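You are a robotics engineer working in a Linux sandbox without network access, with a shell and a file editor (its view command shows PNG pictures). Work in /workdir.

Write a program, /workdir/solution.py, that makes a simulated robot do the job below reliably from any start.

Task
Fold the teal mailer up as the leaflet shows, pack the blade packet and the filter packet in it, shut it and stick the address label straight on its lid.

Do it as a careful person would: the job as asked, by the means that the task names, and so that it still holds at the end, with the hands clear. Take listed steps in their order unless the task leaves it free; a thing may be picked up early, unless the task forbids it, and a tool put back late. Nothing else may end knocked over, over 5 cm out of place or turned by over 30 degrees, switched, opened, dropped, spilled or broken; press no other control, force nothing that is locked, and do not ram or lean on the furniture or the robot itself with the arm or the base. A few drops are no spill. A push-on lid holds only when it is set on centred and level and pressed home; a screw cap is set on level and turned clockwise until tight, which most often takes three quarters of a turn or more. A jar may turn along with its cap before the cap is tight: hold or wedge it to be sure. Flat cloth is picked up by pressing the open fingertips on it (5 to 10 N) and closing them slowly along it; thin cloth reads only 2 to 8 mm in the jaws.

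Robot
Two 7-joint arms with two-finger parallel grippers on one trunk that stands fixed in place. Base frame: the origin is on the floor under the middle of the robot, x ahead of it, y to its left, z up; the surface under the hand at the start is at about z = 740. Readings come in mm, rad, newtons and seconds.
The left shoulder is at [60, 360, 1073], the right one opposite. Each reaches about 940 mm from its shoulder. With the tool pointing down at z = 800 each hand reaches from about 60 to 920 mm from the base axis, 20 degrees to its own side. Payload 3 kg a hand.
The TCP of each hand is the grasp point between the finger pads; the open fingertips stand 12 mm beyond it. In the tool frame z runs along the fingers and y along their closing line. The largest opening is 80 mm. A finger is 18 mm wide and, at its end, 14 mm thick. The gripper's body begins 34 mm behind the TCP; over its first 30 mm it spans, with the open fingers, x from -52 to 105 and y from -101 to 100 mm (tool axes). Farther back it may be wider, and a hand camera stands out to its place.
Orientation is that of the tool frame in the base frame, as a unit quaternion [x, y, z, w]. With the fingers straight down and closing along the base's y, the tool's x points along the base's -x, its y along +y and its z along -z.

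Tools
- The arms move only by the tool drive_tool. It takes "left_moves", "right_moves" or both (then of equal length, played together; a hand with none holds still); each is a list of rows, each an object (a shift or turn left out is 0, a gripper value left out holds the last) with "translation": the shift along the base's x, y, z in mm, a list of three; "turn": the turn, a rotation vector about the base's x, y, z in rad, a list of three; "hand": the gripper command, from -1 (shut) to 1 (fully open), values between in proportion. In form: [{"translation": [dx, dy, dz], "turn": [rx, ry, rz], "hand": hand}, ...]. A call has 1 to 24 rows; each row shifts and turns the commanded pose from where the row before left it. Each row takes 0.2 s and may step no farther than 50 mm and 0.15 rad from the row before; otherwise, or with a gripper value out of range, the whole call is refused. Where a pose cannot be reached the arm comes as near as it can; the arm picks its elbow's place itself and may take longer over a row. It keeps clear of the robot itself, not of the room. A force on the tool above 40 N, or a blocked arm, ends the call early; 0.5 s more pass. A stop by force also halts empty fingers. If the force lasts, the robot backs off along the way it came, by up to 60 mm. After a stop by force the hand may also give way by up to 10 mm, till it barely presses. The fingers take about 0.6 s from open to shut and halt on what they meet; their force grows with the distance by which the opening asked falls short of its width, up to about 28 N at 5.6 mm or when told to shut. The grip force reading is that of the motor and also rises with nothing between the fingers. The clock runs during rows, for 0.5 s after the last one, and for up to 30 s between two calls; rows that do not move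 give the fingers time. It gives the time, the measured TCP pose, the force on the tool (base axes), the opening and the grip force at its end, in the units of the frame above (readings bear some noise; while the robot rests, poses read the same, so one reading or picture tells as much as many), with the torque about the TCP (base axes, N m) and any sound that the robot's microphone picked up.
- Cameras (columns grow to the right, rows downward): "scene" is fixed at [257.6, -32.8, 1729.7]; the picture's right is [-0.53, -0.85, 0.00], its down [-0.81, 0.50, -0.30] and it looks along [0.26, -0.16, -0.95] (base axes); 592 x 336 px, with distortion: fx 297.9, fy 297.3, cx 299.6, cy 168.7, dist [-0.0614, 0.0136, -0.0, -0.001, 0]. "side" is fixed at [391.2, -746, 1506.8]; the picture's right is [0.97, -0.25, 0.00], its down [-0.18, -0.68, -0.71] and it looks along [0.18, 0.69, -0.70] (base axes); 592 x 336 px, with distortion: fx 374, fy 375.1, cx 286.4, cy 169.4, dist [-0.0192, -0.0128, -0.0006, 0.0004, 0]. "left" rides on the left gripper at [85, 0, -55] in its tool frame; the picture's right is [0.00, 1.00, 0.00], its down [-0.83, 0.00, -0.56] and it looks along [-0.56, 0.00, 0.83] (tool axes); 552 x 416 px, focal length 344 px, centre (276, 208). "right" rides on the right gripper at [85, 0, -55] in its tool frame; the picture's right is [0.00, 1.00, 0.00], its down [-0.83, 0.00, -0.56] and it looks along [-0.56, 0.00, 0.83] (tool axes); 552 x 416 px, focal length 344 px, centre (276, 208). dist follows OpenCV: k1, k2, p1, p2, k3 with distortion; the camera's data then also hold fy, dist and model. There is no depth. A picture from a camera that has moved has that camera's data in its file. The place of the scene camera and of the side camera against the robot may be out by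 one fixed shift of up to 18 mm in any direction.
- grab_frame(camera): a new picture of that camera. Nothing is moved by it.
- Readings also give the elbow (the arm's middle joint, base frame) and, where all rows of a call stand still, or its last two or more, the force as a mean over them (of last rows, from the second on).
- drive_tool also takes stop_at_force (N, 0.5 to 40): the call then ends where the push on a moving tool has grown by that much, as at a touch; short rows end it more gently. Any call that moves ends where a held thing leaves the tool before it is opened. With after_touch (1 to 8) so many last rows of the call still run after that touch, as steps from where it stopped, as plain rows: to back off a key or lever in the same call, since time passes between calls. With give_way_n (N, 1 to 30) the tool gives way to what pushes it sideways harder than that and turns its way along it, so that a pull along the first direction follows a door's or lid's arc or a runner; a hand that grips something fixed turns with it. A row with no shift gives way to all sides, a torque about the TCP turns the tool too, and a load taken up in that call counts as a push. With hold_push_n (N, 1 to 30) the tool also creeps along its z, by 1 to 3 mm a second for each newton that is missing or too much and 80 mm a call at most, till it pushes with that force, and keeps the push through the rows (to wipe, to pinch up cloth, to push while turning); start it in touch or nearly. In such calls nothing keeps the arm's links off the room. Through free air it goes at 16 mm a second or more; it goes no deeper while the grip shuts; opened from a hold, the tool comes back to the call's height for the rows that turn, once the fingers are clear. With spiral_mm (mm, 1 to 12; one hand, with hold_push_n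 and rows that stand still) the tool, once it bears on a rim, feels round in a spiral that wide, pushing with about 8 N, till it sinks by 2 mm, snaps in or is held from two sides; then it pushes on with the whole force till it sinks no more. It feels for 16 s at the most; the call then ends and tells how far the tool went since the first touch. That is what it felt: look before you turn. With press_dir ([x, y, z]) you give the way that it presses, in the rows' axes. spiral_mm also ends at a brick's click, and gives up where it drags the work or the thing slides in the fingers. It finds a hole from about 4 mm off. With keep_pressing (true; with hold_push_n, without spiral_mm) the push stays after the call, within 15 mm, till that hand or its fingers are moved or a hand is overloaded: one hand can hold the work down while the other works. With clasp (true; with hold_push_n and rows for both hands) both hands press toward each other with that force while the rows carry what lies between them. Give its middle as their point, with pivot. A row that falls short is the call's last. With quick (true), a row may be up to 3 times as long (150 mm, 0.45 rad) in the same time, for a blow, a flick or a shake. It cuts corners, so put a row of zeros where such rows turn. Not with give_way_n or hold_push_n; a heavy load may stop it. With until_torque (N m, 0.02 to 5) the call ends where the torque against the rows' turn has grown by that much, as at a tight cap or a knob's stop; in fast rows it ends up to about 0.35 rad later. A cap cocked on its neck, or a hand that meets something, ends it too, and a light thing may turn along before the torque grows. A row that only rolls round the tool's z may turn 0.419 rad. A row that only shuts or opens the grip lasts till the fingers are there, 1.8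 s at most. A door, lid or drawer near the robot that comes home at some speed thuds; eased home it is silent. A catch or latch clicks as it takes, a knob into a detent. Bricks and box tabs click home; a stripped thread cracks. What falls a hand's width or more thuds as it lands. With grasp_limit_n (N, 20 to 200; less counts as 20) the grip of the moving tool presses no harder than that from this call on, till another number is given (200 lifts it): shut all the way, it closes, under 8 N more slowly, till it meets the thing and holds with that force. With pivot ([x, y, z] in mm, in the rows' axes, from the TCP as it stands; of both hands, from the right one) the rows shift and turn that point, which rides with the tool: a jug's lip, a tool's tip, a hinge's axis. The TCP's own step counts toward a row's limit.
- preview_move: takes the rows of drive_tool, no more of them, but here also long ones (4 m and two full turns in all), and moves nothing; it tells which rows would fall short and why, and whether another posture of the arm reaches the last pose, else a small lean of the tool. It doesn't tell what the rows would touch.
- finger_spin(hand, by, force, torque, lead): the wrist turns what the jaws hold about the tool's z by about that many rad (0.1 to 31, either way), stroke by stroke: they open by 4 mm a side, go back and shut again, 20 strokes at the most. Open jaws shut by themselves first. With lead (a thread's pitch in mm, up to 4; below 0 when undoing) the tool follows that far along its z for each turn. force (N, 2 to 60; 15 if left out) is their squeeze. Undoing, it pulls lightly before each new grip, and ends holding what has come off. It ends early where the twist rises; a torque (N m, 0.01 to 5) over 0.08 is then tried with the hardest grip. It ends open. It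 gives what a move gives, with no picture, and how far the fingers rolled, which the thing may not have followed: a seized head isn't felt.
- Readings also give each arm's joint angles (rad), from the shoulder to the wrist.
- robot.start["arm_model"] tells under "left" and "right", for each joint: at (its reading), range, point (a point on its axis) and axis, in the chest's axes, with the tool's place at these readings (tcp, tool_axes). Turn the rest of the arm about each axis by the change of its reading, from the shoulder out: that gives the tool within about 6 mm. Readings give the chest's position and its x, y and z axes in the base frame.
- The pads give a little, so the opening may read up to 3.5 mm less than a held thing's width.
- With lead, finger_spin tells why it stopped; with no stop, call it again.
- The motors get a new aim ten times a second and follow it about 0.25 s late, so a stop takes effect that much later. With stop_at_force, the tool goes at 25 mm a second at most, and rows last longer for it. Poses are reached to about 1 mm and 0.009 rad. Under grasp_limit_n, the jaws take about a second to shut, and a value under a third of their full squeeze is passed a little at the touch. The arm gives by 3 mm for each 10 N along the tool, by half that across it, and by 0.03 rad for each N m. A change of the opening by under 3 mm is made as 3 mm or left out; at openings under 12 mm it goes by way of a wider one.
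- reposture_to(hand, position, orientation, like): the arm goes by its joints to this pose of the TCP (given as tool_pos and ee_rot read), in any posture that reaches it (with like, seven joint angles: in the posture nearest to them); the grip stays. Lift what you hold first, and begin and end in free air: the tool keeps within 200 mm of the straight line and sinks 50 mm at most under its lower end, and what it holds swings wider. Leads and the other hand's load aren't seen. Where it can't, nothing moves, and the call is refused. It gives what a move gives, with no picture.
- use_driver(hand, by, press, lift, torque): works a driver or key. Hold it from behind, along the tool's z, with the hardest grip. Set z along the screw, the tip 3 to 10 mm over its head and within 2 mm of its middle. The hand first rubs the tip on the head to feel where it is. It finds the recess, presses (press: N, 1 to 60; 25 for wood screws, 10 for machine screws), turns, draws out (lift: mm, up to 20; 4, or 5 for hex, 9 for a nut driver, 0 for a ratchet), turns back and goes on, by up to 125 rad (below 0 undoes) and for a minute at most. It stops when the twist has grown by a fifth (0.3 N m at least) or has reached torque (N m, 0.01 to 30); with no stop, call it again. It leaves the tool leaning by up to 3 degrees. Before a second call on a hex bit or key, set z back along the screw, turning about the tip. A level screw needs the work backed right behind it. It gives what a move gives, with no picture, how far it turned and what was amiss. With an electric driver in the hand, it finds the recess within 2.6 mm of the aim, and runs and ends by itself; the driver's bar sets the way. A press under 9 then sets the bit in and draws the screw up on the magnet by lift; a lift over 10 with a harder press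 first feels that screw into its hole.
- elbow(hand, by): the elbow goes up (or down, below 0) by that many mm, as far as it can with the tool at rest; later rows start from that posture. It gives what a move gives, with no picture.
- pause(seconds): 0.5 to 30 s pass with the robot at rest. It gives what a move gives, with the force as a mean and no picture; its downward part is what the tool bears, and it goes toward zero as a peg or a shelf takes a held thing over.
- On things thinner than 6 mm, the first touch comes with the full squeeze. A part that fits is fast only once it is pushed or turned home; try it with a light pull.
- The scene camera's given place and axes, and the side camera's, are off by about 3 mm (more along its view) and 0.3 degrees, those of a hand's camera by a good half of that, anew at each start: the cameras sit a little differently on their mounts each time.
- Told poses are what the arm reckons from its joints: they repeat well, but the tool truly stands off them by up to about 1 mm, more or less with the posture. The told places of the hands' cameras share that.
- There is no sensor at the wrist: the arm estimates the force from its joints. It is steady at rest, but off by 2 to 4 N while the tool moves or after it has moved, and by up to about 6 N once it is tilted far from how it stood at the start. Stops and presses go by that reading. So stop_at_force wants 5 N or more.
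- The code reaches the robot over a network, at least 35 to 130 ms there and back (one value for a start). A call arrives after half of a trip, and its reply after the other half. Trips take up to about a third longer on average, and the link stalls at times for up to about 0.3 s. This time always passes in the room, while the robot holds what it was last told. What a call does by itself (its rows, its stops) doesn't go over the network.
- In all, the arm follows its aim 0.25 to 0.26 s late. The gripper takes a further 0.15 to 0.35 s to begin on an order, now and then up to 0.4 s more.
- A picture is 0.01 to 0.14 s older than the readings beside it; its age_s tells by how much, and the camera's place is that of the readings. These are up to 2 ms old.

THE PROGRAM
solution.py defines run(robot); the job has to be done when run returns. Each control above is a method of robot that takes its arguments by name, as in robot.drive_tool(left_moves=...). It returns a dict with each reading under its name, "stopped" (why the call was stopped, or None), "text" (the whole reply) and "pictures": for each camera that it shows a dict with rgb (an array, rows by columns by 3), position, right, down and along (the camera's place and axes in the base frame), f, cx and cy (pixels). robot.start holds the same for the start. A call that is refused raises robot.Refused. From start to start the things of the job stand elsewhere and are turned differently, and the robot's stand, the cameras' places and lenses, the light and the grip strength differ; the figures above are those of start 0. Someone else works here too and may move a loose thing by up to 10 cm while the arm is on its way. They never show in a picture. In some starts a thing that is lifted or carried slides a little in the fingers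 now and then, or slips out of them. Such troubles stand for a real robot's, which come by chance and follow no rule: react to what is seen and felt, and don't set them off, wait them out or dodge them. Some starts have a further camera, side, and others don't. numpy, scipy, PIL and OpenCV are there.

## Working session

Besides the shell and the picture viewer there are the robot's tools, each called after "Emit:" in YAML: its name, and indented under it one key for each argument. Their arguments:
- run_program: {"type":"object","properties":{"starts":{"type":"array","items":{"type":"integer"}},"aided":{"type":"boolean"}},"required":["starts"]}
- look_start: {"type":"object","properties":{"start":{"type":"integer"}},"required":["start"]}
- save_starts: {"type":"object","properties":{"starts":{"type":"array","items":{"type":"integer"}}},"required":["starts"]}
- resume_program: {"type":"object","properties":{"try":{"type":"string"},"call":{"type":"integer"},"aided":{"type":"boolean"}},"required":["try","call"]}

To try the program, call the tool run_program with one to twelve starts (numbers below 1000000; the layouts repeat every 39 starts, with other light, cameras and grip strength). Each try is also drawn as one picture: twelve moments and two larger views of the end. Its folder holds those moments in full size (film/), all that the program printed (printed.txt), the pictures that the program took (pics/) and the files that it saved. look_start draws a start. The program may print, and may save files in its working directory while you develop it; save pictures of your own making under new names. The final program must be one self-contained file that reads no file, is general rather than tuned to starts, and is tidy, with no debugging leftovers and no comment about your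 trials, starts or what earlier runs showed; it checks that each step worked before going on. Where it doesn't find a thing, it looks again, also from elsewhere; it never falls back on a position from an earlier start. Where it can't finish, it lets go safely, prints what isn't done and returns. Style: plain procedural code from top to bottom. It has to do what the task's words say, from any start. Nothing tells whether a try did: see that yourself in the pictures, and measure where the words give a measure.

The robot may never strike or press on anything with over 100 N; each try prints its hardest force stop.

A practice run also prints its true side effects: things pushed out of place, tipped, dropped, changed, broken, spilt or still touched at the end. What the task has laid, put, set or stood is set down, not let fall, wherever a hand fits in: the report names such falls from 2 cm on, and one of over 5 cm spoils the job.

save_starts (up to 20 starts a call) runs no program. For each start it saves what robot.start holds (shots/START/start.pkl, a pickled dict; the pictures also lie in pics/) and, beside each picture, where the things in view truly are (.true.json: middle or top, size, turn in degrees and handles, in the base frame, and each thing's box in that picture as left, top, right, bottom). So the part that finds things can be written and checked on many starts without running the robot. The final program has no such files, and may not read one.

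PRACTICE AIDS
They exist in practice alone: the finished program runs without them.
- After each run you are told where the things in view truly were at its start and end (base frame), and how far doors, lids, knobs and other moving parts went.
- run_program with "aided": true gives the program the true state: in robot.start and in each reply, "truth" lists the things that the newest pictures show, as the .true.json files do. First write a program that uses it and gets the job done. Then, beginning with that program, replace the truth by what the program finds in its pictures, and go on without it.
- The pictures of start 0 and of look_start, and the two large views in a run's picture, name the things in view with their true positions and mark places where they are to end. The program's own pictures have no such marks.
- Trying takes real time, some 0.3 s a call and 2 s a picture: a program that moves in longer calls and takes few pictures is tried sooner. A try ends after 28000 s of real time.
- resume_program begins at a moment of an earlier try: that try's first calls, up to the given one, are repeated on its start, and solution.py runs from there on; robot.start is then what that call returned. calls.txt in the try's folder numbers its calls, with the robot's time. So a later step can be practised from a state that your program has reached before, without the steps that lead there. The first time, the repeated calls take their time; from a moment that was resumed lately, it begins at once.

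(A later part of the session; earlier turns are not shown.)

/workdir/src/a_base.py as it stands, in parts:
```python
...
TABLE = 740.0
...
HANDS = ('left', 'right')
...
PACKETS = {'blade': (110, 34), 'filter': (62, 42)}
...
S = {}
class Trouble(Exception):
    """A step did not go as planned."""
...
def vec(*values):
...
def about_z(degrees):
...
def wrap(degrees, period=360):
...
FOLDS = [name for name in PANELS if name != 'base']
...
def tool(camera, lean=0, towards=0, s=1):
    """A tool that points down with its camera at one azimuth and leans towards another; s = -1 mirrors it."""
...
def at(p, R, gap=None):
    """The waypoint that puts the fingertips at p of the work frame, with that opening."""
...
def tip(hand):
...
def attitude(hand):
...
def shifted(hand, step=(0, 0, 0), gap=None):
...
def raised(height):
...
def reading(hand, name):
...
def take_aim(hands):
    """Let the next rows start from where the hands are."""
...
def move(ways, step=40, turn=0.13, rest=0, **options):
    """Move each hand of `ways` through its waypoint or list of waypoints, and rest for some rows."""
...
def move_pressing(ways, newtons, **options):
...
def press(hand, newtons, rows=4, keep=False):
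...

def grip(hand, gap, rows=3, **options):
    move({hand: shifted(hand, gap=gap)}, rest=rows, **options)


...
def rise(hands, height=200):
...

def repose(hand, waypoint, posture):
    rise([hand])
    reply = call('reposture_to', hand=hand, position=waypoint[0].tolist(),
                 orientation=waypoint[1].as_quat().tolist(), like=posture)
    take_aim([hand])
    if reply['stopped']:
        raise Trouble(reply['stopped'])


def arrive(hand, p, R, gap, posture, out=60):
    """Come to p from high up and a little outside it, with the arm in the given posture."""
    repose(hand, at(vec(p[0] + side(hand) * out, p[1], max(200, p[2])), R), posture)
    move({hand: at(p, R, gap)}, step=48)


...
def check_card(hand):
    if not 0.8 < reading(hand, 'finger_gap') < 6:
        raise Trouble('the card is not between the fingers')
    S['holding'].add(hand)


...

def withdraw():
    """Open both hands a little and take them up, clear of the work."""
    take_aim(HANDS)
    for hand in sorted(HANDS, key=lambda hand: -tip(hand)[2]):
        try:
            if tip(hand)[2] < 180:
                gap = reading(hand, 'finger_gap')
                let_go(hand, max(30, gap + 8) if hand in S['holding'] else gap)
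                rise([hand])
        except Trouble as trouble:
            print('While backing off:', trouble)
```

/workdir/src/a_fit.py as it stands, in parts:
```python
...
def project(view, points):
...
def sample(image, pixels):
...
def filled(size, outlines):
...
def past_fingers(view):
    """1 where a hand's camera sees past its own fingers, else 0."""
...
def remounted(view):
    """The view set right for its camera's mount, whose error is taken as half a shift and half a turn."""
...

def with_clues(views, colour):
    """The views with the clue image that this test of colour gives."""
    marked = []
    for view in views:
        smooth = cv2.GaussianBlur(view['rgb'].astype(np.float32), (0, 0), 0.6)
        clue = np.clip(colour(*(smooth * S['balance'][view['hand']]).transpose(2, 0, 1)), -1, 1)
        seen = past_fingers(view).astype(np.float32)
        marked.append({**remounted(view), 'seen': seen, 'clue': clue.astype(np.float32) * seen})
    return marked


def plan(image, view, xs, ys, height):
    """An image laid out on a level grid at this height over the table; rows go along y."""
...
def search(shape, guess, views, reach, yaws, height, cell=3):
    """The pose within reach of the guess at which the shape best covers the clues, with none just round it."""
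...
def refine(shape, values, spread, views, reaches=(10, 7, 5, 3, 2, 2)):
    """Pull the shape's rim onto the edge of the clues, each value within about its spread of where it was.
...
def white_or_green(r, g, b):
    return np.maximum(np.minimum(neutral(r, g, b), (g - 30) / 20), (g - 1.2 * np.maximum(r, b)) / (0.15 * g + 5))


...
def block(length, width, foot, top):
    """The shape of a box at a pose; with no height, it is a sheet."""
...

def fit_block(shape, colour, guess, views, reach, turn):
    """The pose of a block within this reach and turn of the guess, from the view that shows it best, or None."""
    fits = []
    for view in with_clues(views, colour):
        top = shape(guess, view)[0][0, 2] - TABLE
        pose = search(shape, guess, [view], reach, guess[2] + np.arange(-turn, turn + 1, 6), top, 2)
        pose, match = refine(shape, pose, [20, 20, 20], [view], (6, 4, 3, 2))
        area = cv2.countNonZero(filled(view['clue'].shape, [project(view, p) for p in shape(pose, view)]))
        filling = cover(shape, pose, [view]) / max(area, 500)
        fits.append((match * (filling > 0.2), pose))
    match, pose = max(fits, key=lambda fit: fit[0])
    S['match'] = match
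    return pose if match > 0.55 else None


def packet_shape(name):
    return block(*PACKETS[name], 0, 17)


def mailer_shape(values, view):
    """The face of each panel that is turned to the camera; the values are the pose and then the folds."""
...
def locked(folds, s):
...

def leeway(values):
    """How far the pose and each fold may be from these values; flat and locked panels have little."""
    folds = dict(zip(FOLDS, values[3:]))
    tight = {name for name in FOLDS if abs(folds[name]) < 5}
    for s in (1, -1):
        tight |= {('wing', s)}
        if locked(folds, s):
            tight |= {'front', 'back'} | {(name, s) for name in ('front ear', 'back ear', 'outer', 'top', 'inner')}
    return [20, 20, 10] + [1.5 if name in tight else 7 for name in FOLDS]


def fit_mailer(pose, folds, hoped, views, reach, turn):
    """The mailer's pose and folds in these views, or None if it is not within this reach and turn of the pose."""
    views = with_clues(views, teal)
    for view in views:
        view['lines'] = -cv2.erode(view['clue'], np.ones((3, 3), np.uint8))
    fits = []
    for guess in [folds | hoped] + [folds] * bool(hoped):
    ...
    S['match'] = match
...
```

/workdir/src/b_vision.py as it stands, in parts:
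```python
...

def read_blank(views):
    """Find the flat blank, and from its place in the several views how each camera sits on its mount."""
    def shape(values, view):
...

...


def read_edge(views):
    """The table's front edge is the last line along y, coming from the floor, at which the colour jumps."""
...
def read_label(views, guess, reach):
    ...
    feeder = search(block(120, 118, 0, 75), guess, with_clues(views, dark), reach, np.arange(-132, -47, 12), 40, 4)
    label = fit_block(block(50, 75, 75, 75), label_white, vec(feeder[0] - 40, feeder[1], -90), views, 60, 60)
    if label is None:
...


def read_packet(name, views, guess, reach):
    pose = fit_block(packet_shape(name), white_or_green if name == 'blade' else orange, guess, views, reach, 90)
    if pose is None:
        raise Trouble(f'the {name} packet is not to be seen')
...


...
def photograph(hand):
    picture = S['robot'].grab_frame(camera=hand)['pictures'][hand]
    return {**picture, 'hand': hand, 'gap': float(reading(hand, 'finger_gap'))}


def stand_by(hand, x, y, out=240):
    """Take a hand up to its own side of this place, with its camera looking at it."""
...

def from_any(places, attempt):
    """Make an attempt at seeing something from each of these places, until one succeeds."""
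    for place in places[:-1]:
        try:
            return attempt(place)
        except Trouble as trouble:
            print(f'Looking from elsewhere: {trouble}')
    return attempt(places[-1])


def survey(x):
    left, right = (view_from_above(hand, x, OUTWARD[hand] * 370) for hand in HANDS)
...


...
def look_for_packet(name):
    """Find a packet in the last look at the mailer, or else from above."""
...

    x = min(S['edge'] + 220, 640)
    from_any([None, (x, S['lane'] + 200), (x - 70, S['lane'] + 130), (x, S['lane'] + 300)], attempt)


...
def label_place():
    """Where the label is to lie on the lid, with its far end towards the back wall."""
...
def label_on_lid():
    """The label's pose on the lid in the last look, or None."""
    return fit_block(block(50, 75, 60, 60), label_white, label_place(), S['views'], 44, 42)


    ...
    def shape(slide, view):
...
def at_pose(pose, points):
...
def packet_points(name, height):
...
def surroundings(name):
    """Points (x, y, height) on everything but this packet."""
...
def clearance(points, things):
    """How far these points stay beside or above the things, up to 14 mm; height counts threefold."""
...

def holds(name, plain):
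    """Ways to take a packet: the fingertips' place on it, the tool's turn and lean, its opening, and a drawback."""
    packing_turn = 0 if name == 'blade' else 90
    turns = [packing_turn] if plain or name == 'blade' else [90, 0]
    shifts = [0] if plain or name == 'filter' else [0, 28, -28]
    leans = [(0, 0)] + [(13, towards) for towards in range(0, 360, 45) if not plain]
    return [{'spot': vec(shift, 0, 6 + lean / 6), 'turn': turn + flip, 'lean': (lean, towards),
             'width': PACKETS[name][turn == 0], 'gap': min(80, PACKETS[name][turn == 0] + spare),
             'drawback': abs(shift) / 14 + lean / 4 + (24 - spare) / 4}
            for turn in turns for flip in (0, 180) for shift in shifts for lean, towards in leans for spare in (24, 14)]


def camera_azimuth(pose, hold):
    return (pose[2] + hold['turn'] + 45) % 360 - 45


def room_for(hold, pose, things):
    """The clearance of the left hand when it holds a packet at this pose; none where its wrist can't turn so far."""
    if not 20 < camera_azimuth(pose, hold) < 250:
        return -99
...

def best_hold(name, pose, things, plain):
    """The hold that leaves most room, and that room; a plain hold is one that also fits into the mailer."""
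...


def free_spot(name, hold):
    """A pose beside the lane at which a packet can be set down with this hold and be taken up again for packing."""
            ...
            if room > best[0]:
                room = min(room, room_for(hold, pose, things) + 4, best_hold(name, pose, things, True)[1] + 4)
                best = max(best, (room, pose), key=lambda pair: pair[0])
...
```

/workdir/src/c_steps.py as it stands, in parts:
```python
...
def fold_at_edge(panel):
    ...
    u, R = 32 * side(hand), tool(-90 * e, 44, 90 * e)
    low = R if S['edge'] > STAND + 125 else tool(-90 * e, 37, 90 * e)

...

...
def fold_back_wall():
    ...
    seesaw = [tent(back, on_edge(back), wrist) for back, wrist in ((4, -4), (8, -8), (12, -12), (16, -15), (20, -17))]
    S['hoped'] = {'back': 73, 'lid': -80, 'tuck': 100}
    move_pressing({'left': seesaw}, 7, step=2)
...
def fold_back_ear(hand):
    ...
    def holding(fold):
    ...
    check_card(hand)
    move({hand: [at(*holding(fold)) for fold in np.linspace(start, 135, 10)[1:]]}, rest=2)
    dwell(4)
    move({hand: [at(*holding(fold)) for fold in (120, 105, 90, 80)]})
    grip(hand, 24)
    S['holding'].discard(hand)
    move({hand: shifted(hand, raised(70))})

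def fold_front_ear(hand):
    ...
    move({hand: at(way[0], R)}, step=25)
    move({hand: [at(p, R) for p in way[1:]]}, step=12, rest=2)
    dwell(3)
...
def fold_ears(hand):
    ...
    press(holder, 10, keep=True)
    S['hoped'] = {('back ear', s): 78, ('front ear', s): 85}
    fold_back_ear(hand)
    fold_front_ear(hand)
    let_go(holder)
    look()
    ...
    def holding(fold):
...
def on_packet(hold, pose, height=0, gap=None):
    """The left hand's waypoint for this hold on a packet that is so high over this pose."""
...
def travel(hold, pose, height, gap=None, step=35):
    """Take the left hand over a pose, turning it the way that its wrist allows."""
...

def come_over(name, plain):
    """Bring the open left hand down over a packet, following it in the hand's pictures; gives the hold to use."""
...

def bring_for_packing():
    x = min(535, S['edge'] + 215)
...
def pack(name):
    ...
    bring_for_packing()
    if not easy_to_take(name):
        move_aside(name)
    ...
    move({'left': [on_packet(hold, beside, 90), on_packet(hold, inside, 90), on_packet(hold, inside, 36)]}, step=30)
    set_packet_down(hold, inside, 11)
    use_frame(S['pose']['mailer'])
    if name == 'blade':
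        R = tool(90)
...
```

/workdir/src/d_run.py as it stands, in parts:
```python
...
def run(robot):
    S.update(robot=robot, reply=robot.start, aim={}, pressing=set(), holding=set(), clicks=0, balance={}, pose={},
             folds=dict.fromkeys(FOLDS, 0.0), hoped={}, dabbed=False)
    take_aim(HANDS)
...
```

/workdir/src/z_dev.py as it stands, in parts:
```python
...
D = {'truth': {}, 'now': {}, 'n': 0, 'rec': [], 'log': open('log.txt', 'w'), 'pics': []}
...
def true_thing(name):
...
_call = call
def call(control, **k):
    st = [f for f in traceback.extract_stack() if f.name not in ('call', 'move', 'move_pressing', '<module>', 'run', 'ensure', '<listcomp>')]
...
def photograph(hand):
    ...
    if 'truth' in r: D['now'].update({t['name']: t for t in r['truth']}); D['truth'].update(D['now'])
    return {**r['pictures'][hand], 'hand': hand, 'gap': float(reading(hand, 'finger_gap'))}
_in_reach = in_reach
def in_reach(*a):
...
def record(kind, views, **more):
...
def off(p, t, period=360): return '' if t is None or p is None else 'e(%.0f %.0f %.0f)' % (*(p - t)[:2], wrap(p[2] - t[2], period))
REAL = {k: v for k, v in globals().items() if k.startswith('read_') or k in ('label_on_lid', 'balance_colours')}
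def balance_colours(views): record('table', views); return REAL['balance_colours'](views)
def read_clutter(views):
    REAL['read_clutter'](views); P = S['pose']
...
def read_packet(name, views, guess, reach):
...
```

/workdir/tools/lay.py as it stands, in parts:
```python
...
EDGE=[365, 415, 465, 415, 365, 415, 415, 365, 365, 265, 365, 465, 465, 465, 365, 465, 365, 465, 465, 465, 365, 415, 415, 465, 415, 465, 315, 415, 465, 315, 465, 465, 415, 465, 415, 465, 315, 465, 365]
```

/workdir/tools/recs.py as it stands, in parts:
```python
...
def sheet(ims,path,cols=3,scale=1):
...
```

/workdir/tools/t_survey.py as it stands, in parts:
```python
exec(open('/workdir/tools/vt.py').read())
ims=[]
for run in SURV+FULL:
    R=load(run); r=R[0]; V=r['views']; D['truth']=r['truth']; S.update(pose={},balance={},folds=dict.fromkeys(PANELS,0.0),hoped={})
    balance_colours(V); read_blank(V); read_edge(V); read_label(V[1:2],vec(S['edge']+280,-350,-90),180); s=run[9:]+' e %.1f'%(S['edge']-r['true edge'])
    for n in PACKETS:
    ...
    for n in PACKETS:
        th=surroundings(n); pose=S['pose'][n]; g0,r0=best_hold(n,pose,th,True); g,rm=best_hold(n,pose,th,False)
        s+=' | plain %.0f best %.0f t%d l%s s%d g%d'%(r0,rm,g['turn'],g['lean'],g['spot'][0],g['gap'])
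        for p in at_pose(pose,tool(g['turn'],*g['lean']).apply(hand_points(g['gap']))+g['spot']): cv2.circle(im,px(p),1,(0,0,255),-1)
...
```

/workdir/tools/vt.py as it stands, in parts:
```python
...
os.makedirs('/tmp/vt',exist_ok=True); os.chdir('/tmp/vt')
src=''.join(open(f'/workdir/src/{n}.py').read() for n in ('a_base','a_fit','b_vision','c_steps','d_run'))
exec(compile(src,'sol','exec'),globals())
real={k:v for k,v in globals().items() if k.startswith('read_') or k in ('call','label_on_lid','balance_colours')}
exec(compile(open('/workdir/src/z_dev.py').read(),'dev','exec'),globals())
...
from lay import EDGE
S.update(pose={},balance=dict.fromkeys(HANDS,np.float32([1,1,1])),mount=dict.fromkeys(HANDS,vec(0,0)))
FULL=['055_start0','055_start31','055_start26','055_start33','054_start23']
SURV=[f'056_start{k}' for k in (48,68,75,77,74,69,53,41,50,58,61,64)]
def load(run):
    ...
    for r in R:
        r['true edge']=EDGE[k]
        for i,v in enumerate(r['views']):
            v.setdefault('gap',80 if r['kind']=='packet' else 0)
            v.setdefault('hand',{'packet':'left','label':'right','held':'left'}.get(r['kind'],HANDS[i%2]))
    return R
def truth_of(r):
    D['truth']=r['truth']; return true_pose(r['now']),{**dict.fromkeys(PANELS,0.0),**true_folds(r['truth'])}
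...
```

View /workdir/out/a.png

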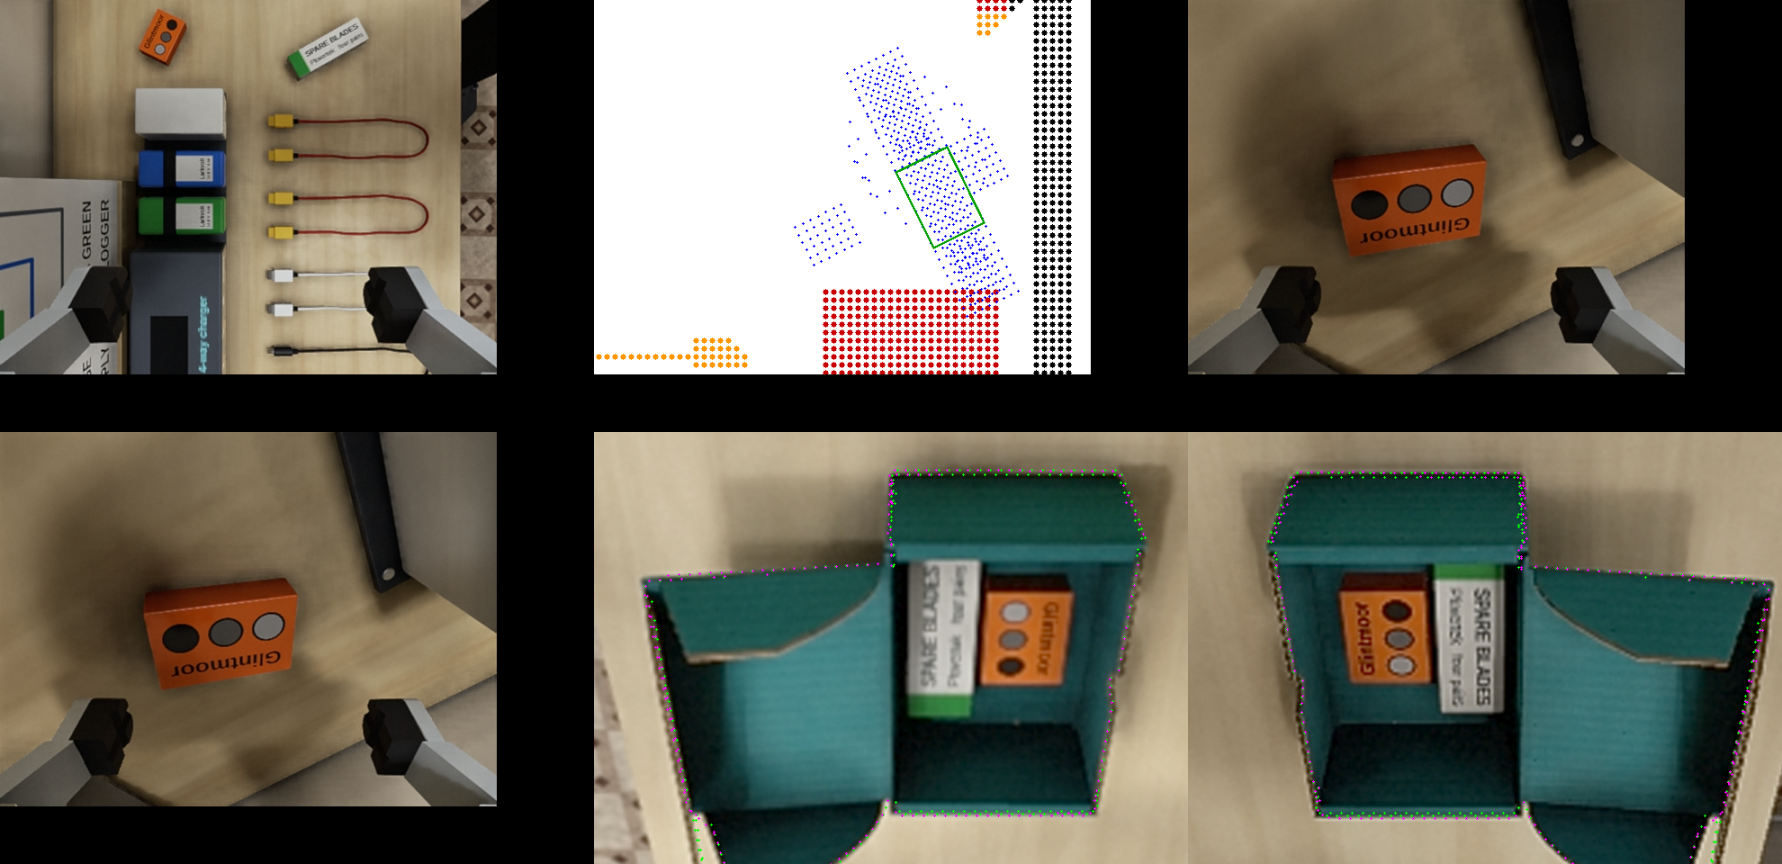

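```bash
cd /workdir; sed -n 345,350p runs/057_start87/calls.txt | cut -c1-330; tools/mkres 057_start87 347 '
def fold_mailer():
    s=side("right"); fold=76
    p,R=on_panel("back",{"back":fold},(s*83,90)),about_u(fold-90)*tool(0,32,0,s); p=p+R.apply([0,0,-85])
    print(to_base(p), np.round(reading("right","joint angles"),2))
    for name,dv,out,z,post in (("base",0,20,200,PINCHING_WALL),("out60",0,60,200,PINCHING_WALL),("v-30",-30,20,200,PINCHING_WALL),("z160",0,20,160,PINCHING_WALL),("v-60",-60,20,200,PINCHING_WALL),("ear",0,20,200,PINCHING_EAR)):
        try:
            repose("right",at(vec(p[0]+s*out,p[1]+dv,z),R),post); print(name,"ok",np.round(reading("right","joint angles"),2))
            rows,_=rows_for({"right":[at(p,R),at(p+R.apply([0,0,85]),R)]},1000,1); print(S["robot"].preview_move(right_moves=rows["right"])["text"][:400])
            stand_by("right",449,-2)
        except Trouble as t: print(name,t)
    raise Trouble("end")
'
```

```text
345 801.8 s drive_tool
346 801.9 s grab_frame
347 802.0 s grab_frame
348 809.6 s reposture_to
349 810.4 s reposture_to
350 811.9 s drive_tool
1767 solution.py
state of call 347
```

Emit:
resume_program:
  try: "057_start87"
  call: 347
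  aided: true

```text
start 87: the program ran to its end; ended at 848 s after 22 calls; force stops 0; side effects: none; picture: runs/058_start87/film.png
truly, at the start (base frame, mm): teal mailer middle [422.0, -48.0, 741.0], turned -100.0 degrees; blade packet middle [518.0, 233.0, 748.0], turned -61.0 degrees; teal mailer inside top [426.0, -49.0, 743.0], turned -100.0 degrees; filter packet middle [640.0, 225.0, 748.0], turned 93.0 degrees; address label middle [580.0, -327.0, 815.0], turned -100.0 degrees; label feeder middle [624.0, -336.0, 777.0], turned -100.0 degrees; mailer leaflet middle [779.0, -90.0, 885.0], turned -90.0 degrees; teal mailer right lid wing middle [567.0, -174.0, 741.0], turned to 0.0 degrees (shut 90.0, open 0.0); teal mailer tuck flap middle [660.0, -92.0, 741.0], turned to -0.0 degrees (shut 90.0, open 0.0); teal mailer right back ear middle [483.0, -170.0, 741.0], turned to 0.0 degrees (shut 90.0, open 0.0); teal mailer lid middle [584.0, -78.0, 741.0], turned to -0.0 degrees (shut 90.0, open 0.0); yellow charging plug middle [524.0, 331.0, 746.0], turned -90.0 degrees; yellow charging plug middle [524.0, 379.0, 746.0], turned -90.0 degrees; red charging lead middle [403.0, 355.0, 743.0]; teal mailer left inner wall middle [455.0, 131.0, 741.0], turned to 0.0 degrees (shut 90.0, open 0.0); teal mailer back wall middle [504.0, -63.0, 741.0], turned to -0.0 degrees (shut 90.0, open 0.0)
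truly, at the end (base frame, mm): teal mailer middle [496.0, -5.0, 741.0], turned 90.0 degrees; blade packet middle [341.0, 249.0, 748.0], turned 0.0 degrees; teal mailer inside top [492.0, -5.0, 743.0], turned 90.0 degrees; filter packet middle [557.0, 250.0, 748.0], turned 179.0 degrees; address label middle [580.0, -327.0, 815.0], turned -100.0 degrees; teal mailer left lid wing middle [371.0, -81.0, 814.0], turned to 92.8 degrees (shut 90.0, open 0.0); teal mailer right lid wing middle [370.0, 71.0, 814.0], turned to 90.9 degrees (shut 90.0, open 0.0); teal mailer left back ear middle [434.0, -114.0, 768.0], turned to -1.2 degrees (shut 90.0, open 0.0); teal mailer right back ear middle [455.0, 85.0, 775.0], turned to 78.0 degrees (shut 90.0, open 0.0); teal mailer left inner wall middle [497.0, -186.0, 742.0], turned to -0.0 degrees (shut 90.0, open 0.0); teal mailer right inner wall middle [494.0, 177.0, 742.0], turned to -0.0 degrees (shut 90.0, open 0.0); teal mailer left wall top middle [497.0, -155.0, 742.0], turned to -0.0 degrees (shut 90.0, open 0.0); teal mailer right wall top middle [495.0, 145.0, 742.0], turned to -0.0 degrees (shut 90.0, open 0.0); yellow charging plug middle [524.0, 331.0, 746.0], turned -90.0 degrees; teal mailer left front ear middle [561.0, -109.0, 770.0], turned to -31.0 degrees (shut 90.0, open 0.0); teal mailer right front ear middle [524.0, 83.0, 768.0], turned to 84.6 degrees (shut 90.0, open 0.0)
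truly, parts that move: teal mailer right lid wing turns from 90 (shut) to 0 (open) degrees: 0 at the start, 0 to 152.3 on the way, 90.9 at the end; teal mailer tuck flap turns from 90 (shut) to 0 (open) degrees: -0 at the start, -0 to 172 on the way, 103.2 at the end; teal mailer right back ear turns from 90 (shut) to 0 (open) degrees: 0 at the start, -1.3 to 135.1 on the way, 78 at the end; teal mailer lid turns from 90 (shut) to 0 (open) degrees: -0 at the start, -131.9 to 0.6 on the way, -77.9 at the end; teal mailer left inner wall turns from 90 (shut) to 0 (open) degrees: 0 at the start, 0 to 0 on the way, -0 at the end; teal mailer back wall turns from 90 (shut) to 0 (open) degrees: -0 at the start, -0.1 to 135.5 on the way, 73.2 at the end; teal mailer left wall top turns from 90 (shut) to 0 (open) degrees: 0 at the start, 0 to 0 on the way, -0 at the end; teal mailer left back ear turns from 90 (shut) to 0 (open) degrees: 0 at the start, -2.2 to 0.2 on the way, -1.2 at the end
352 805s run (494 -2 91) e(-9 3 0)  fr=92 ba=72 li=-75 tu=103 fe+=81 be+=74 w+=91 fe-=-33 w-=101 w-:101/93
[ 415.47095496 -130.9465357   846.37352883] [-0.18 -0.46  0.45  2.52  0.22  1.05 -1.46]
base ok [-1.59  0.78  1.66  2.85 -1.06  0.25 -0.63]
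every row is in reach
out60 reposture_to was refused: it found no way there; nothing moved
v-30 ok [-1.52  0.7   1.64  2.79 -0.83  0.2  -0.82]
every row is in reach
z160 ok [-1.44  0.52  1.62  2.92 -0.36 -0.06 -1.19]
every row is in reach
v-60 ok [-1.44  0.61  1.63  2.74 -0.49  0.16 -1.08]
every row is in reach
ear ok [-1.59  0.79  1.66  2.84 -1.07  0.26 -0.62]
every row is in reach
Stopped (end). Not done: folding the mailer, packing it, shutting it, labelling it.
```

```bash
cd /workdir; cat > tools/ed.py <<'E'
class Ed:
    def __init__(s,n): s.p=f'/workdir/src/{n}.py'; s.s=open(s.p).read()
    def __enter__(s): return s
    def __exit__(s,t,*a):
        if t is None: open(s.p,'w').write(s.s)
    def rep(s,a,b):
        assert a in s.s,a
        s.s=s.s.replace(a,b)
    def between(s,a,b,new):
        i=s.s.index(a); j=s.s.index(b,i+1) if b else len(s.s); s.s=s.s[:i]+new+s.s[j:]
E
PYTHONPATH=tools python - <<'E'
from ed import Ed
with Ed('a_base') as e:
    e.between("def repose(","def arrive(",'''def repose(hand, waypoint, posture):
    """Take a hand to a waypoint in free air, or to a place near it, with its arm in the given posture."""
    def attempt(step):
        return call('reposture_to', hand=hand, position=(waypoint[0] + step).tolist(),
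                    orientation=waypoint[1].as_quat().tolist(), like=posture)

    rise([hand])
    reply = from_any([(0, 0, 0), (20, 0, 0), (-20, 0, 0), (45, 0, 5), (0, 0, 35), (-45, 0, 5)], attempt)
    take_aim([hand])
    if reply['stopped']:
        raise Trouble(reply['stopped'])


''')
    e.rep('''def call(control''','''def from_any(places, attempt):
    """Make an attempt from each of these places in turn, until one succeeds."""
    for place in places[:-1]:
        try:
            return attempt(place)
        except Trouble as trouble:
            print(f'Trying from elsewhere: {trouble}')
    return attempt(places[-1])


def call(control''')
    e.rep("    S['holding'].discard(hand)\n","")
    e.rep("    S['holding'].add(hand)\n","")
    e.rep('''def grip(hand''','''def lower_onto(hand, waypoint):
    """Go towards the waypoint until the hand, or what it holds, bears on something."""
    try:
        move({hand: waypoint}, stop_at_force=9)
    except Trouble as trouble:
        if 'as was asked' not in str(trouble):
            raise


def holds_packet():
    return reading('left', 'finger_gap') > 8 and reading('left', 'finger_force') > 10


def grip(hand''')
    e.between("def withdraw()",None,'''def withdraw():
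    """Set down what is held, open the hands a little and take them up, clear of the work."""
    take_aim(HANDS)
    low = sorted((hand for hand in HANDS if tip(hand)[2] < 180), key=lambda hand: -tip(hand)[2])
    try:
        if holds_packet():
            lower_onto('left', shifted('left', raised(6 - tip('left')[2])))
        for hand in low:
            gap = reading(hand, 'finger_gap')
            if gap > 0.8:
                grip(hand, max(30, gap + 8))
        for hand in low:
            move({hand: shifted(hand, attitude(hand).apply([0, 0, -80]))}, step=20)
            rise([hand])
    except Trouble as trouble:
        print('While backing off:', trouble)
''')
with Ed('a_fit') as e:
    e.rep("S['balance'][view['hand']]","view['balance']")
    e.rep("(g - 1.2 * np.maximum(r, b)) / (0.15 * g + 5))","(g - np.maximum(1.2 * r, 1.8 * b)) / (0.15 * g + 5))")
    e.rep('''def with_clues(views, colour):
    """The views with the clue image that this test of colour gives."""
''','''def with_clues(views, colour, screens=()):
    """The views with the clue image that this test of colour gives; the screens are polygons that hide things."""
''')
    e.rep('''        seen = past_fingers(view).astype(np.float32)
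        marked.append({**remounted(view), 'seen': seen, 'clue': clue.astype(np.float32) * seen})
''','''        view = remounted(view)
        seen = np.float32(past_fingers(view) > filled(clue.shape, [project(view, screen) for screen in screens]))
        marked.append({**view, 'seen': seen, 'clue': clue.astype(np.float32) * seen})
''')
    e.between("def fit_block","def packet_shape",'''def fit_block(shape, guess, views, reach, turn):
    """The pose of a block within this reach and turn of the guess, from the view that shows it best, or None."""
    fits = []
    for view in views:
        top = shape(guess, view)[0][0, 2] - TABLE
        pose = search(shape, guess, [view], reach, guess[2] + np.arange(-turn, turn + 1, 6), top, 2)
        pose, match = refine(shape, pose, [20, 20, 20], [view], (6, 4, 3, 2))
        face = np.linspace(*shape(pose, view)[0].reshape(2, 2, 3) * 1, 12)
        inner = project(view, np.linspace(face[:, 0], face[::-1, 1], 12)[1:-1, 1:-1])
        seen, filling = sample(view['seen'], inner).mean(), sample(view['clue'], inner).mean()
        fits.append((match * min(1, seen / 0.75) * (filling > 0.15), pose))
    match, pose = max(fits, key=lambda fit: fit[0])
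    S['match'] = match
    return pose if match > 0.55 else None


''')
    e.rep('''        face = np.linspace(*shape(pose, view)[0].reshape(2, 2, 3) * 1, 12)
        inner = project(view, np.linspace(face[:, 0], face[::-1, 1], 12)[1:-1, 1:-1])
''','''        a, b, c, d = shape(pose, view)[0]
        inner = project(view, np.linspace(np.linspace(a, b, 14), np.linspace(d, c, 14), 14)[1:-1, 1:-1])
''')
    e.between("def leeway","def fit_mailer",'''def leeway(values, moving):
    """How far the pose and each fold may be from these values; only the moving panels and the walls have much."""
    folds = dict(zip(FOLDS, values[3:]))
    loose = {'lid'} if locked(folds, 1) or locked(folds, -1) else {'lid', 'back', 'front'}
    return [20, 20, 10] + [6 if name in moving else 4 if name in loose and abs(folds[name]) > 5 else 0.05
                           for name in FOLDS]


''')
    e.rep("leeway(values)","leeway(values, hoped)")
with Ed('b_vision') as e:
    e.between("def balance_colours","def read_blank",'''def colour_balance(view):
    """The gains that give the table the same hue in all pictures; without the table in view, the last ones."""
    xs = np.arange(S['edge'] + 15, S['edge'] + 380, 6) if 'edge' in S else np.arange(480, 660, 6)
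    r, g, b = plan(view['rgb'], view, xs, np.arange(-450, 450, 6), 0).reshape(-1, 3).T.astype(float)
    table = (r > 70) & (r < 250) & (b < 0.93 * r) & (g > 0.6 * r) & (g < 1.05 * r)
    if table.sum() > 100:
        red, blue = np.median([r[table] / g[table], b[table] / g[table]], axis=1)
        S['balance'][view['hand']] = np.float32([1.11 / red, 1, 0.78 / blue])
    return S['balance'][view['hand']]


''')
    e.rep("    return {**picture, 'hand': hand, 'gap': float(reading(hand, 'finger_gap'))}\n","    view = {**picture, 'hand': hand, 'gap': float(reading(hand, 'finger_gap'))}\n    return {**view, 'balance': colour_balance(view)}\n")
    e.rep("    balance_colours(views)\n","")
    e.between("def from_any","def survey","")
    e.rep("fit_block(block(50, 75, 75, 75), label_white, vec(feeder[0] - 40, feeder[1], -90), views, 60, 60)","fit_block(block(50, 75, 75, 75), vec(feeder[0] - 40, feeder[1], -90), with_clues(views, label_white), 60, 60)")
    e.rep("fit_block(block(50, 75, 60, 60), label_white, label_place(), S['views'], 44, 42)","fit_block(block(50, 75, 60, 60), label_place(), with_clues(S['views'], label_white), 44, 42)")
    e.rep("""    pose = fit_block(packet_shape(name), white_or_green if name == 'blade' else orange, guess, views, reach, 90)
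""","""    faces = mailer_shape(np.r_[S['pose']['mailer'], [S['folds'][name] for name in FOLDS]], views[0])
    walls = [np.maximum(face, (-np.inf, -np.inf, TABLE + 21)) for face in faces if face[:, 2].max() > TABLE + 25]
    views = with_clues(views, white_or_green if name == 'blade' else orange, walls)
    pose = fit_block(packet_shape(name), guess, views, reach, 90)
""")
    e.rep("""    x = min(S['edge'] + 220, 640)
    from_any([None, (x, S['lane'] + 200), (x - 70, S['lane'] + 130), (x, S['lane'] + 300)], attempt)
""","""    x, y = min(S['edge'] + 200, 620), S['pose'][name][1]
    from_any([None, (x, max(y, 60)), (x - 70, max(y - 150, 20)), (x + 30, max(y + 150, 330))], attempt)
""")
    e.between("def holds(","def camera_azimuth",'''def holds(name, plain):
    """Ways to take a packet: the fingertips' place on it, the tool's turn and lean, its opening, and a drawback."""
    packing_turn = 0 if name == 'blade' else 90
    turns = [packing_turn] if plain or name == 'blade' else [90, 0]
    shifts = [0] if plain or name == 'filter' else [0, 28, -28]
    return [{'spot': vec(shift, 0, 6 + abs(lean) / 9), 'turn': turn + flip, 'lean': (lean, turn),
             'gap': min(80, PACKETS[name][turn == 0] + spare),
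             'drawback': abs(shift) / 14 + abs(lean) / 5 + (24 - spare) / 4}
            for turn in turns for flip in (0, 180) for shift in shifts for spare in (24, 14)
            for lean in ([0] if plain else [0, 18, -18])]


def drags():
    """Ways to put the shut fingertips on top of a packet, in the same terms."""
    return [{'spot': vec(0, 0, 19), 'turn': turn, 'lean': (lean, turn), 'gap': 0, 'drawback': abs(lean) / 5}
            for turn in range(0, 360, 20) for lean in (0, 18, -18)]


''')
    e.between("def best_hold","def free_spot",'''def best_hold(ways, pose, things):
    """Of these ways to hold a packet, the one that leaves most room, and that room."""
    rated = [(hold, room_for(hold, pose, things)) for hold in ways]
    return max(rated, key=lambda pair: pair[1] - pair[0]['drawback'] - abs(camera_azimuth(pose, pair[0]) - 135) / 200)


def roomier_spot(name, hold):
    """A pose near a packet to which it can be dragged with this hold, and where it is easiest to grip."""
    things, pose = surroundings(name), S['pose'][name]

    def room(step):
        on_way = [min(clearance(at_pose(pose + k * step, packet_points(name, 0)), things) + 6,
                      room_for(hold, pose + k * step, things)) for k in (0.3, 0.6, 1)]
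        off_edge = pose[0] + step[0] - S['edge'] - 60
        return min(*on_way, off_edge, best_hold(holds(name, False), pose + step, things)[1]) - step[0] / 100

    return pose + max((about_z(a).apply([far, 0, 0]) for a in range(0, 360, 30) for far in (45, 90)), key=room)


''')
    e.rep("best_hold(name, pose, things, True)[1] + 4)","best_hold(holds(name, True), pose, things)[1] + 4)")
with Ed('c_steps') as e:
    e.rep("    S['holding'].discard(hand)\n","")
    e.rep("tool(-90 * e, 37, 90 * e)","tool(-90 * e, 32, 90 * e)")
    e.rep("{'back': 73, 'lid': -80, 'tuck': 100}","{'back': 73, 'lid': -78}")
    e.rep("""    S['hoped'] = {('back ear', s): 78, ('front ear', s): 85}
    fold_back_ear(hand)
    fold_front_ear(hand)
""","""    if S['folds']['back ear', s] < 55:
        fold_back_ear(hand)
    if S['folds']['front ear', s] < 55:
        fold_front_ear(hand)
""")
    e.rep("    move({hand: [at(*holding(fold)) for fold in np.linspace(start, 135","    S['hoped'][ear] = 78\n    move({hand: [at(*holding(fold)) for fold in np.linspace(start, 135")
    e.rep("    grip(hand, 24)\n","    S['folds'][ear] = S['hoped'].pop(ear)\n    grip(hand, 24)\n")
    e.rep("    move({hand: [at(p, R) for p in way[1:]]}","    S['hoped'][ear] = 85\n    move({hand: [at(p, R) for p in way[1:]]}")
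    e.between("def come_over","def bring_for_packing",'''def come_over(name, ways):
    """Bring the open left hand down over a packet, following it in the hand's pictures; gives the hold to use."""
    stand_by('left', *S['pose'][name][:2], 0)
    for _ in range(4):
        planned = S['pose'][name]
        hold, room = best_hold(ways, planned, surroundings(name))
        if room < 0:
            raise Trouble(f'there is no room for the hand at the {name} packet')
        for height in (125, 45):
            travel(hold, S['pose'][name], height, 80)
            try:
                read_packet(name, [photograph('left')], S['pose'][name], 110)
            except Trouble:
                continue
            if np.abs(S['pose'][name] - planned).max() > 12:
                move({'left': shifted('left', raised(125 - height))})
                break
        else:
            move({'left': on_packet(hold, S['pose'][name], 24, hold['gap'])}, step=15, rest=3)
            return hold
    raise Trouble(f'the {name} packet does not lie still')


def leave_packet(name, pose):
    S['pose'][name] = pose
    move({'left': shifted('left', raised(115))}, step=30)
    grip('left', 80)
    try:
        read_packet(name, [photograph('left')], pose, 60)
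    except Trouble:
        look_for_packet(name)


def drag_clear(name):
    """Draw a packet out of a tight place with the fingertips on its top."""
    hold = come_over(name, drags())
    spot = roomier_spot(name, hold)
    move({'left': on_packet(hold, S['pose'][name], 1)}, step=8)
    press('left', 6, 6)
    move_pressing({'left': on_packet(hold, spot, tip('left')[2] - hold['spot'][2])}, 6, step=6)
    leave_packet(name, spot)


def check_packet_held():
    if not holds_packet():
        raise Trouble('the packet is not in the fingers')


def take_packet(name, plain):
    hold = come_over(name, holds(name, plain))
    move({'left': on_packet(hold, S['pose'][name])}, stop_at_force=12)
    grip('left', 0, 4)
    check_packet_held()
    move({'left': shifted('left', raised(26))}, step=15)
    return hold


def set_packet_down(hold, pose, height):
    check_packet_held()
    lower_onto('left', on_packet(hold, pose, height))
    grip('left', reading('left', 'finger_gap') + 8, 4)


def easy_to_take(name, plain):
    """Whether there is room to grip a packet; a plain grip is one that also fits into the mailer."""
    return best_hold(holds(name, plain), S['pose'][name], surroundings(name))[1] > 4


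def lies_handy(name):
    """Whether a packet is out of the mailer's way and can be taken up for packing."""
    return at_pose(S['pose'][name], packet_points(name, 0))[:, 1].min() > S['lane'] + 234 and easy_to_take(name, True)


def move_aside(name):
    """Lay a packet on bare table beside the lane."""
    if not easy_to_take(name, False):
        drag_clear(name)
    hold = take_packet(name, False)
    spot = free_spot(name, hold)
    travel(hold, spot, 28)
    set_packet_down(hold, spot, 0.5)
    leave_packet(name, spot)


''')
    e.rep("if not easy_to_take(name):","if not easy_to_take(name, True):")
    e.rep("    set_packet_down(hold, inside, 11)\n","    set_packet_down(hold, inside, 11)\n    move({'left': shifted('left', raised(115))}, step=30)\n")
with Ed('d_run') as e:
    e.rep("pressing=set(), holding=set(), clicks=0, balance={}, pose={},\n             folds=dict.fromkeys(FOLDS, 0.0), hoped={}, dabbed=False)","pressing=set(), clicks=0, pose={}, hoped={}, dabbed=False,\n             folds=dict.fromkeys(FOLDS, 0.0), balance=dict.fromkeys(HANDS, np.ones(3, np.float32)))")
with Ed('z_dev') as e:
    e.rep("    return {**r['pictures'][hand], 'hand': hand, 'gap': float(reading(hand, 'finger_gap'))}\n","    v = {**r['pictures'][hand], 'hand': hand, 'gap': float(reading(hand, 'finger_gap'))}; return {**v, 'balance': colour_balance(v)}\n")
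    e.rep("def balance_colours(views): record('table', views); return REAL['balance_colours'](views)","def read_blank(views): record('table', views); return REAL['read_blank'](views)")
    e.rep("'label_on_lid', 'balance_colours'","'label_on_lid',")
E
grep -n "holding'" src/*.py
python - <<'E'
s=open('/workdir/tools/vt.py').read()
s=s.replace("        r['true edge']=EDGE[k]\n","        r['true edge']=EDGE[k]; S['edge']=EDGE[k]\n        if r['kind']=='table': del S['edge']\n")
s=s.replace("    return R\n","            v['balance']=colour_balance(v)\n    return R\n")
open('/workdir/tools/vt.py','w').write(s)
s=open('/workdir/tools/t_survey.py').read()
s=s.replace("balance_colours(V); ","").replace("pose={},balance={},","pose={},").replace("best_hold(n,pose,th,True)","best_hold(holds(n,True),pose,th)").replace("g,rm=best_hold(n,pose,th,False)\n","""g,rm=best_hold(holds(n,False),pose,th)
        if rm<=4:
            g,rm=best_hold(drags(),pose,th); q=roomier_spot(n,g); s+=' DRAG %.0f %s'%(rm,np.round(q-pose)[:2]); pose=S['pose'][n]=q; g,rm=best_hold(holds(n,False),pose,th)
""").replace("for run in SURV+FULL:","for run in sys.argv[1:] or SURV+FULL:")
open('/workdir/tools/t_survey.py','w').write(s)
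E
cat > tools/t_packets.py <<'E'
exec(open('/workdir/tools/vt.py').read())
cv2.setNumThreads(1); M=[]
for run in sys.argv[1:]:
    R=load(run); read_blank(R[0]['views'])
    for r in R:
        if r['kind']!='packet': continue
        D['truth']=r['truth']; n=r['name']; t=true_thing(n)
        if 'S' in r: S.update(r['S']); guess,reach=r['guess'],r['reach']
        else: S['pose']['mailer'],S['folds']=r['pose']['mailer'],r['folds']; guess,reach=t+(30,-20,30),110
        try:
            read_packet(n,r['views'],guess,reach); p=S['pose'][n]; M.append(S['match'])
            if S['match']<0.72 or t is not None and np.abs(wrap(p-t,180)).max()>4: print(run,r['n'],n,off(p,t,180),'%.2f'%S['match'])
        except Trouble: print(run,r['n'],n,'unseen %.2f'%S['match'])
print(len(M),np.percentile(M,[0,10,50]))
E
(OMP_NUM_THREADS=1 python tools/t_packets.py 057_start{87,107,113,92} 056_start{48,68,75,77,74,69,53,41,50,58,61,64} > /tmp/o1 2>&1 &  OMP_NUM_THREADS=1 timeout 500 python tools/t_survey.py 057_start{87,107,113,92} 056_start{48,68,75,77,74,69,53,41,50,58,61,64} 055_start{0,33} 054_start23 > /tmp/o2 2>&1; wait); cat /tmp/o1 /tmp/o2
```

```text
057_start87 11 filter e(6 3 0) 1.00
057_start87 16 blade e(-3 3 -0) 0.71
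057_start87 32 filter e(-2 5 1) 0.76
057_start107 42 filter unseen 0.33
057_start107 61 filter unseen 0.00
057_start107 439 blade e(-0 5 -0) 0.92
057_start107 459 filter e(1 5 -0) 0.86
057_start113 397 blade e(-2 8 1) 0.58
057_start113 400 blade unseen 0.00
057_start113 405 blade unseen 0.37
057_start113 415 blade e(-1 19 0) 0.57
057_start113 435 filter e(-2 6 0) 1.00
057_start92 421 blade e(1 4 -0) 0.87
057_start92 441 filter e(2 4 0) 0.91
056_start77 14 blade e(-4 2 -0) 0.91
78 [0.57142857 0.7911172  0.92356653]
87 e -2.5 b(-3 -1 -0 0.74) f(6 3 0 1.00) lane -12 | plain -0 best 11 t180 l(0, 0) s28 g58 ->75,262 DRAG 13 [-90.   0.] | plain -4 best 14 t180 l(0, 0) s0 g66 ->291,262 3.1s
107 e -0.1 b(-1 -3 -0 0.92) f(-2 4 -0 0.99) lane -60 | plain 14 best 14 t180 l(0, 0) s0 g58 ->75,262 DRAG 3 [-90.   0.] | plain -3 best 14 t0 l(-18, 0) s0 g66 ->278,262 4.4s
113 e -2.0 b(-2 -1 -0 0.99) f(-3 1 -0 0.99) lane 86 | plain 12 best 14 t180 l(0, 0) s-28 g58 ->75,262 | plain 14 best 14 t90 l(0, 90) s0 g80 ->291,262 0.9s
92 e 0.4 b(1 -2 -1 0.78) f(1 -1 -0 0.98) lane -48 | plain -2 best 14 t0 l(-18, 0) s-28 g58 ->254,274 | plain 14 best 14 t270 l(0, 90) s0 g80 ->123,262 1.1s
48 e 1.2 b(1 -3 -0 0.96) f(1 -2 0 1.00) lane -13 | plain 3 best 14 t180 l(0, 0) s28 g58 ->75,262 | plain -4 best 11 t180 l(18, 0) s0 g66 ->278,262 0.8s
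68 e -2.4 b(-2 1 -1 0.96) f(-2 1 -1 1.00) lane -60 | plain 14 best 14 t180 l(0, 0) s0 g58 ->75,262 DRAG 3 [-45. -78.] | plain -3 best 14 t90 l(0, 90) s0 g80 ->290,262 4.6s
75 e 0.2 b(0 -1 0 0.99) f(2 -0 -0 1.00) lane -60 | plain 14 best 14 t180 l(0, 0) s0 g58 ->75,262 | plain 14 best 14 t180 l(0, 0) s0 g66 ->291,262 1.0s
77 e -0.6 b(-5 1 -0 0.93) f(0 -2 -0 1.00) lane -17 | plain 14 best 14 t0 l(0, 0) s0 g58 ->75,262 | plain 14 best 14 t270 l(0, 90) s0 g80 ->291,262 0.9s
74 e 0.2 b(1 1 -0 0.99) f(2 2 0 0.95) lane 91 | plain 14 best 14 t180 l(0, 0) s-28 g58 ->231,286 | plain -1 best 14 t0 l(0, 0) s0 g66 NOSPOT 2.5s
69 e -1.4 b(-0 4 -0 1.00) f(2 4 -0 0.98) lane 122 | plain 1 best 14 t180 l(18, 0) s28 g58 ->218,262 | plain 14 best 14 t90 l(0, 90) s0 g80 ->278,310 1.5s
Traceback (most recent call last):
  File "/workdir/tools/t_survey.py", line 5, in <module>
    read_blank(V); read_edge(V); read_label(V[1:2],vec(S['edge']+280,-350,-90),180); s=run[9:]+' e %.1f'%(S['edge']-r['true edge'])
                                 ~~~~~~~~~~^^^^^^^^^^^^^^^^^^^^^^^^^^^^^^^^^^^^^^^^
  File "sol", line 711, in read_label
Trouble: the label is not to be seen
```

```bash
cd /workdir; cat > /tmp/t6.py <<'E'
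exec(open('/workdir/tools/vt.py').read())
ims=[]; g=lambda v:np.dstack([np.uint8(127+127*v['clue'])]*3)
R=load('056_start53'); V=R[0]['views']; read_blank(V); read_edge(V); print([v['balance'] for v in V])
v=with_clues(V[1:2],label_white)[0]; ims+=[v['rgb'],g(v),g(with_clues(V[1:2],dark)[0])]
R=load('057_start113')
for r in R:
    if r['kind']=='packet' and r['n'] in (397,):
        S.update(r['S']); faces = mailer_shape(np.r_[S['pose']['mailer'], [S['folds'][name] for name in FOLDS]], r['views'][0])
        walls = [np.maximum(face, (-np.inf, -np.inf, TABLE + 21)) for face in faces if face[:, 2].max() > TABLE + 25]
        for v in with_clues(r['views'],white_or_green,walls): 
            print(v['balance'])
            ims+=[cv2.resize(x[180:330,170:370],None,fx=2.7,fy=2.7) for x in (np.uint8(255*(v['rgb']/255)**.6),g(v))]
sheet(ims,'/workdir/out/a.png',4,0.8)
E
OMP_NUM_THREADS=1 python /tmp/t6.py
```

```text
[array([0.99177516, 1.        , 1.0587978 ], dtype=float32), array([1.0287805, 1.       , 1.0113559], dtype=float32), array([1.0128111, 1.       , 1.0296   ], dtype=float32), array([1.0018831, 1.       , 1.0526214], dtype=float32)]
[0.9197143 1.        1.0669811]
[0.9188333 1.        1.1175   ]
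```

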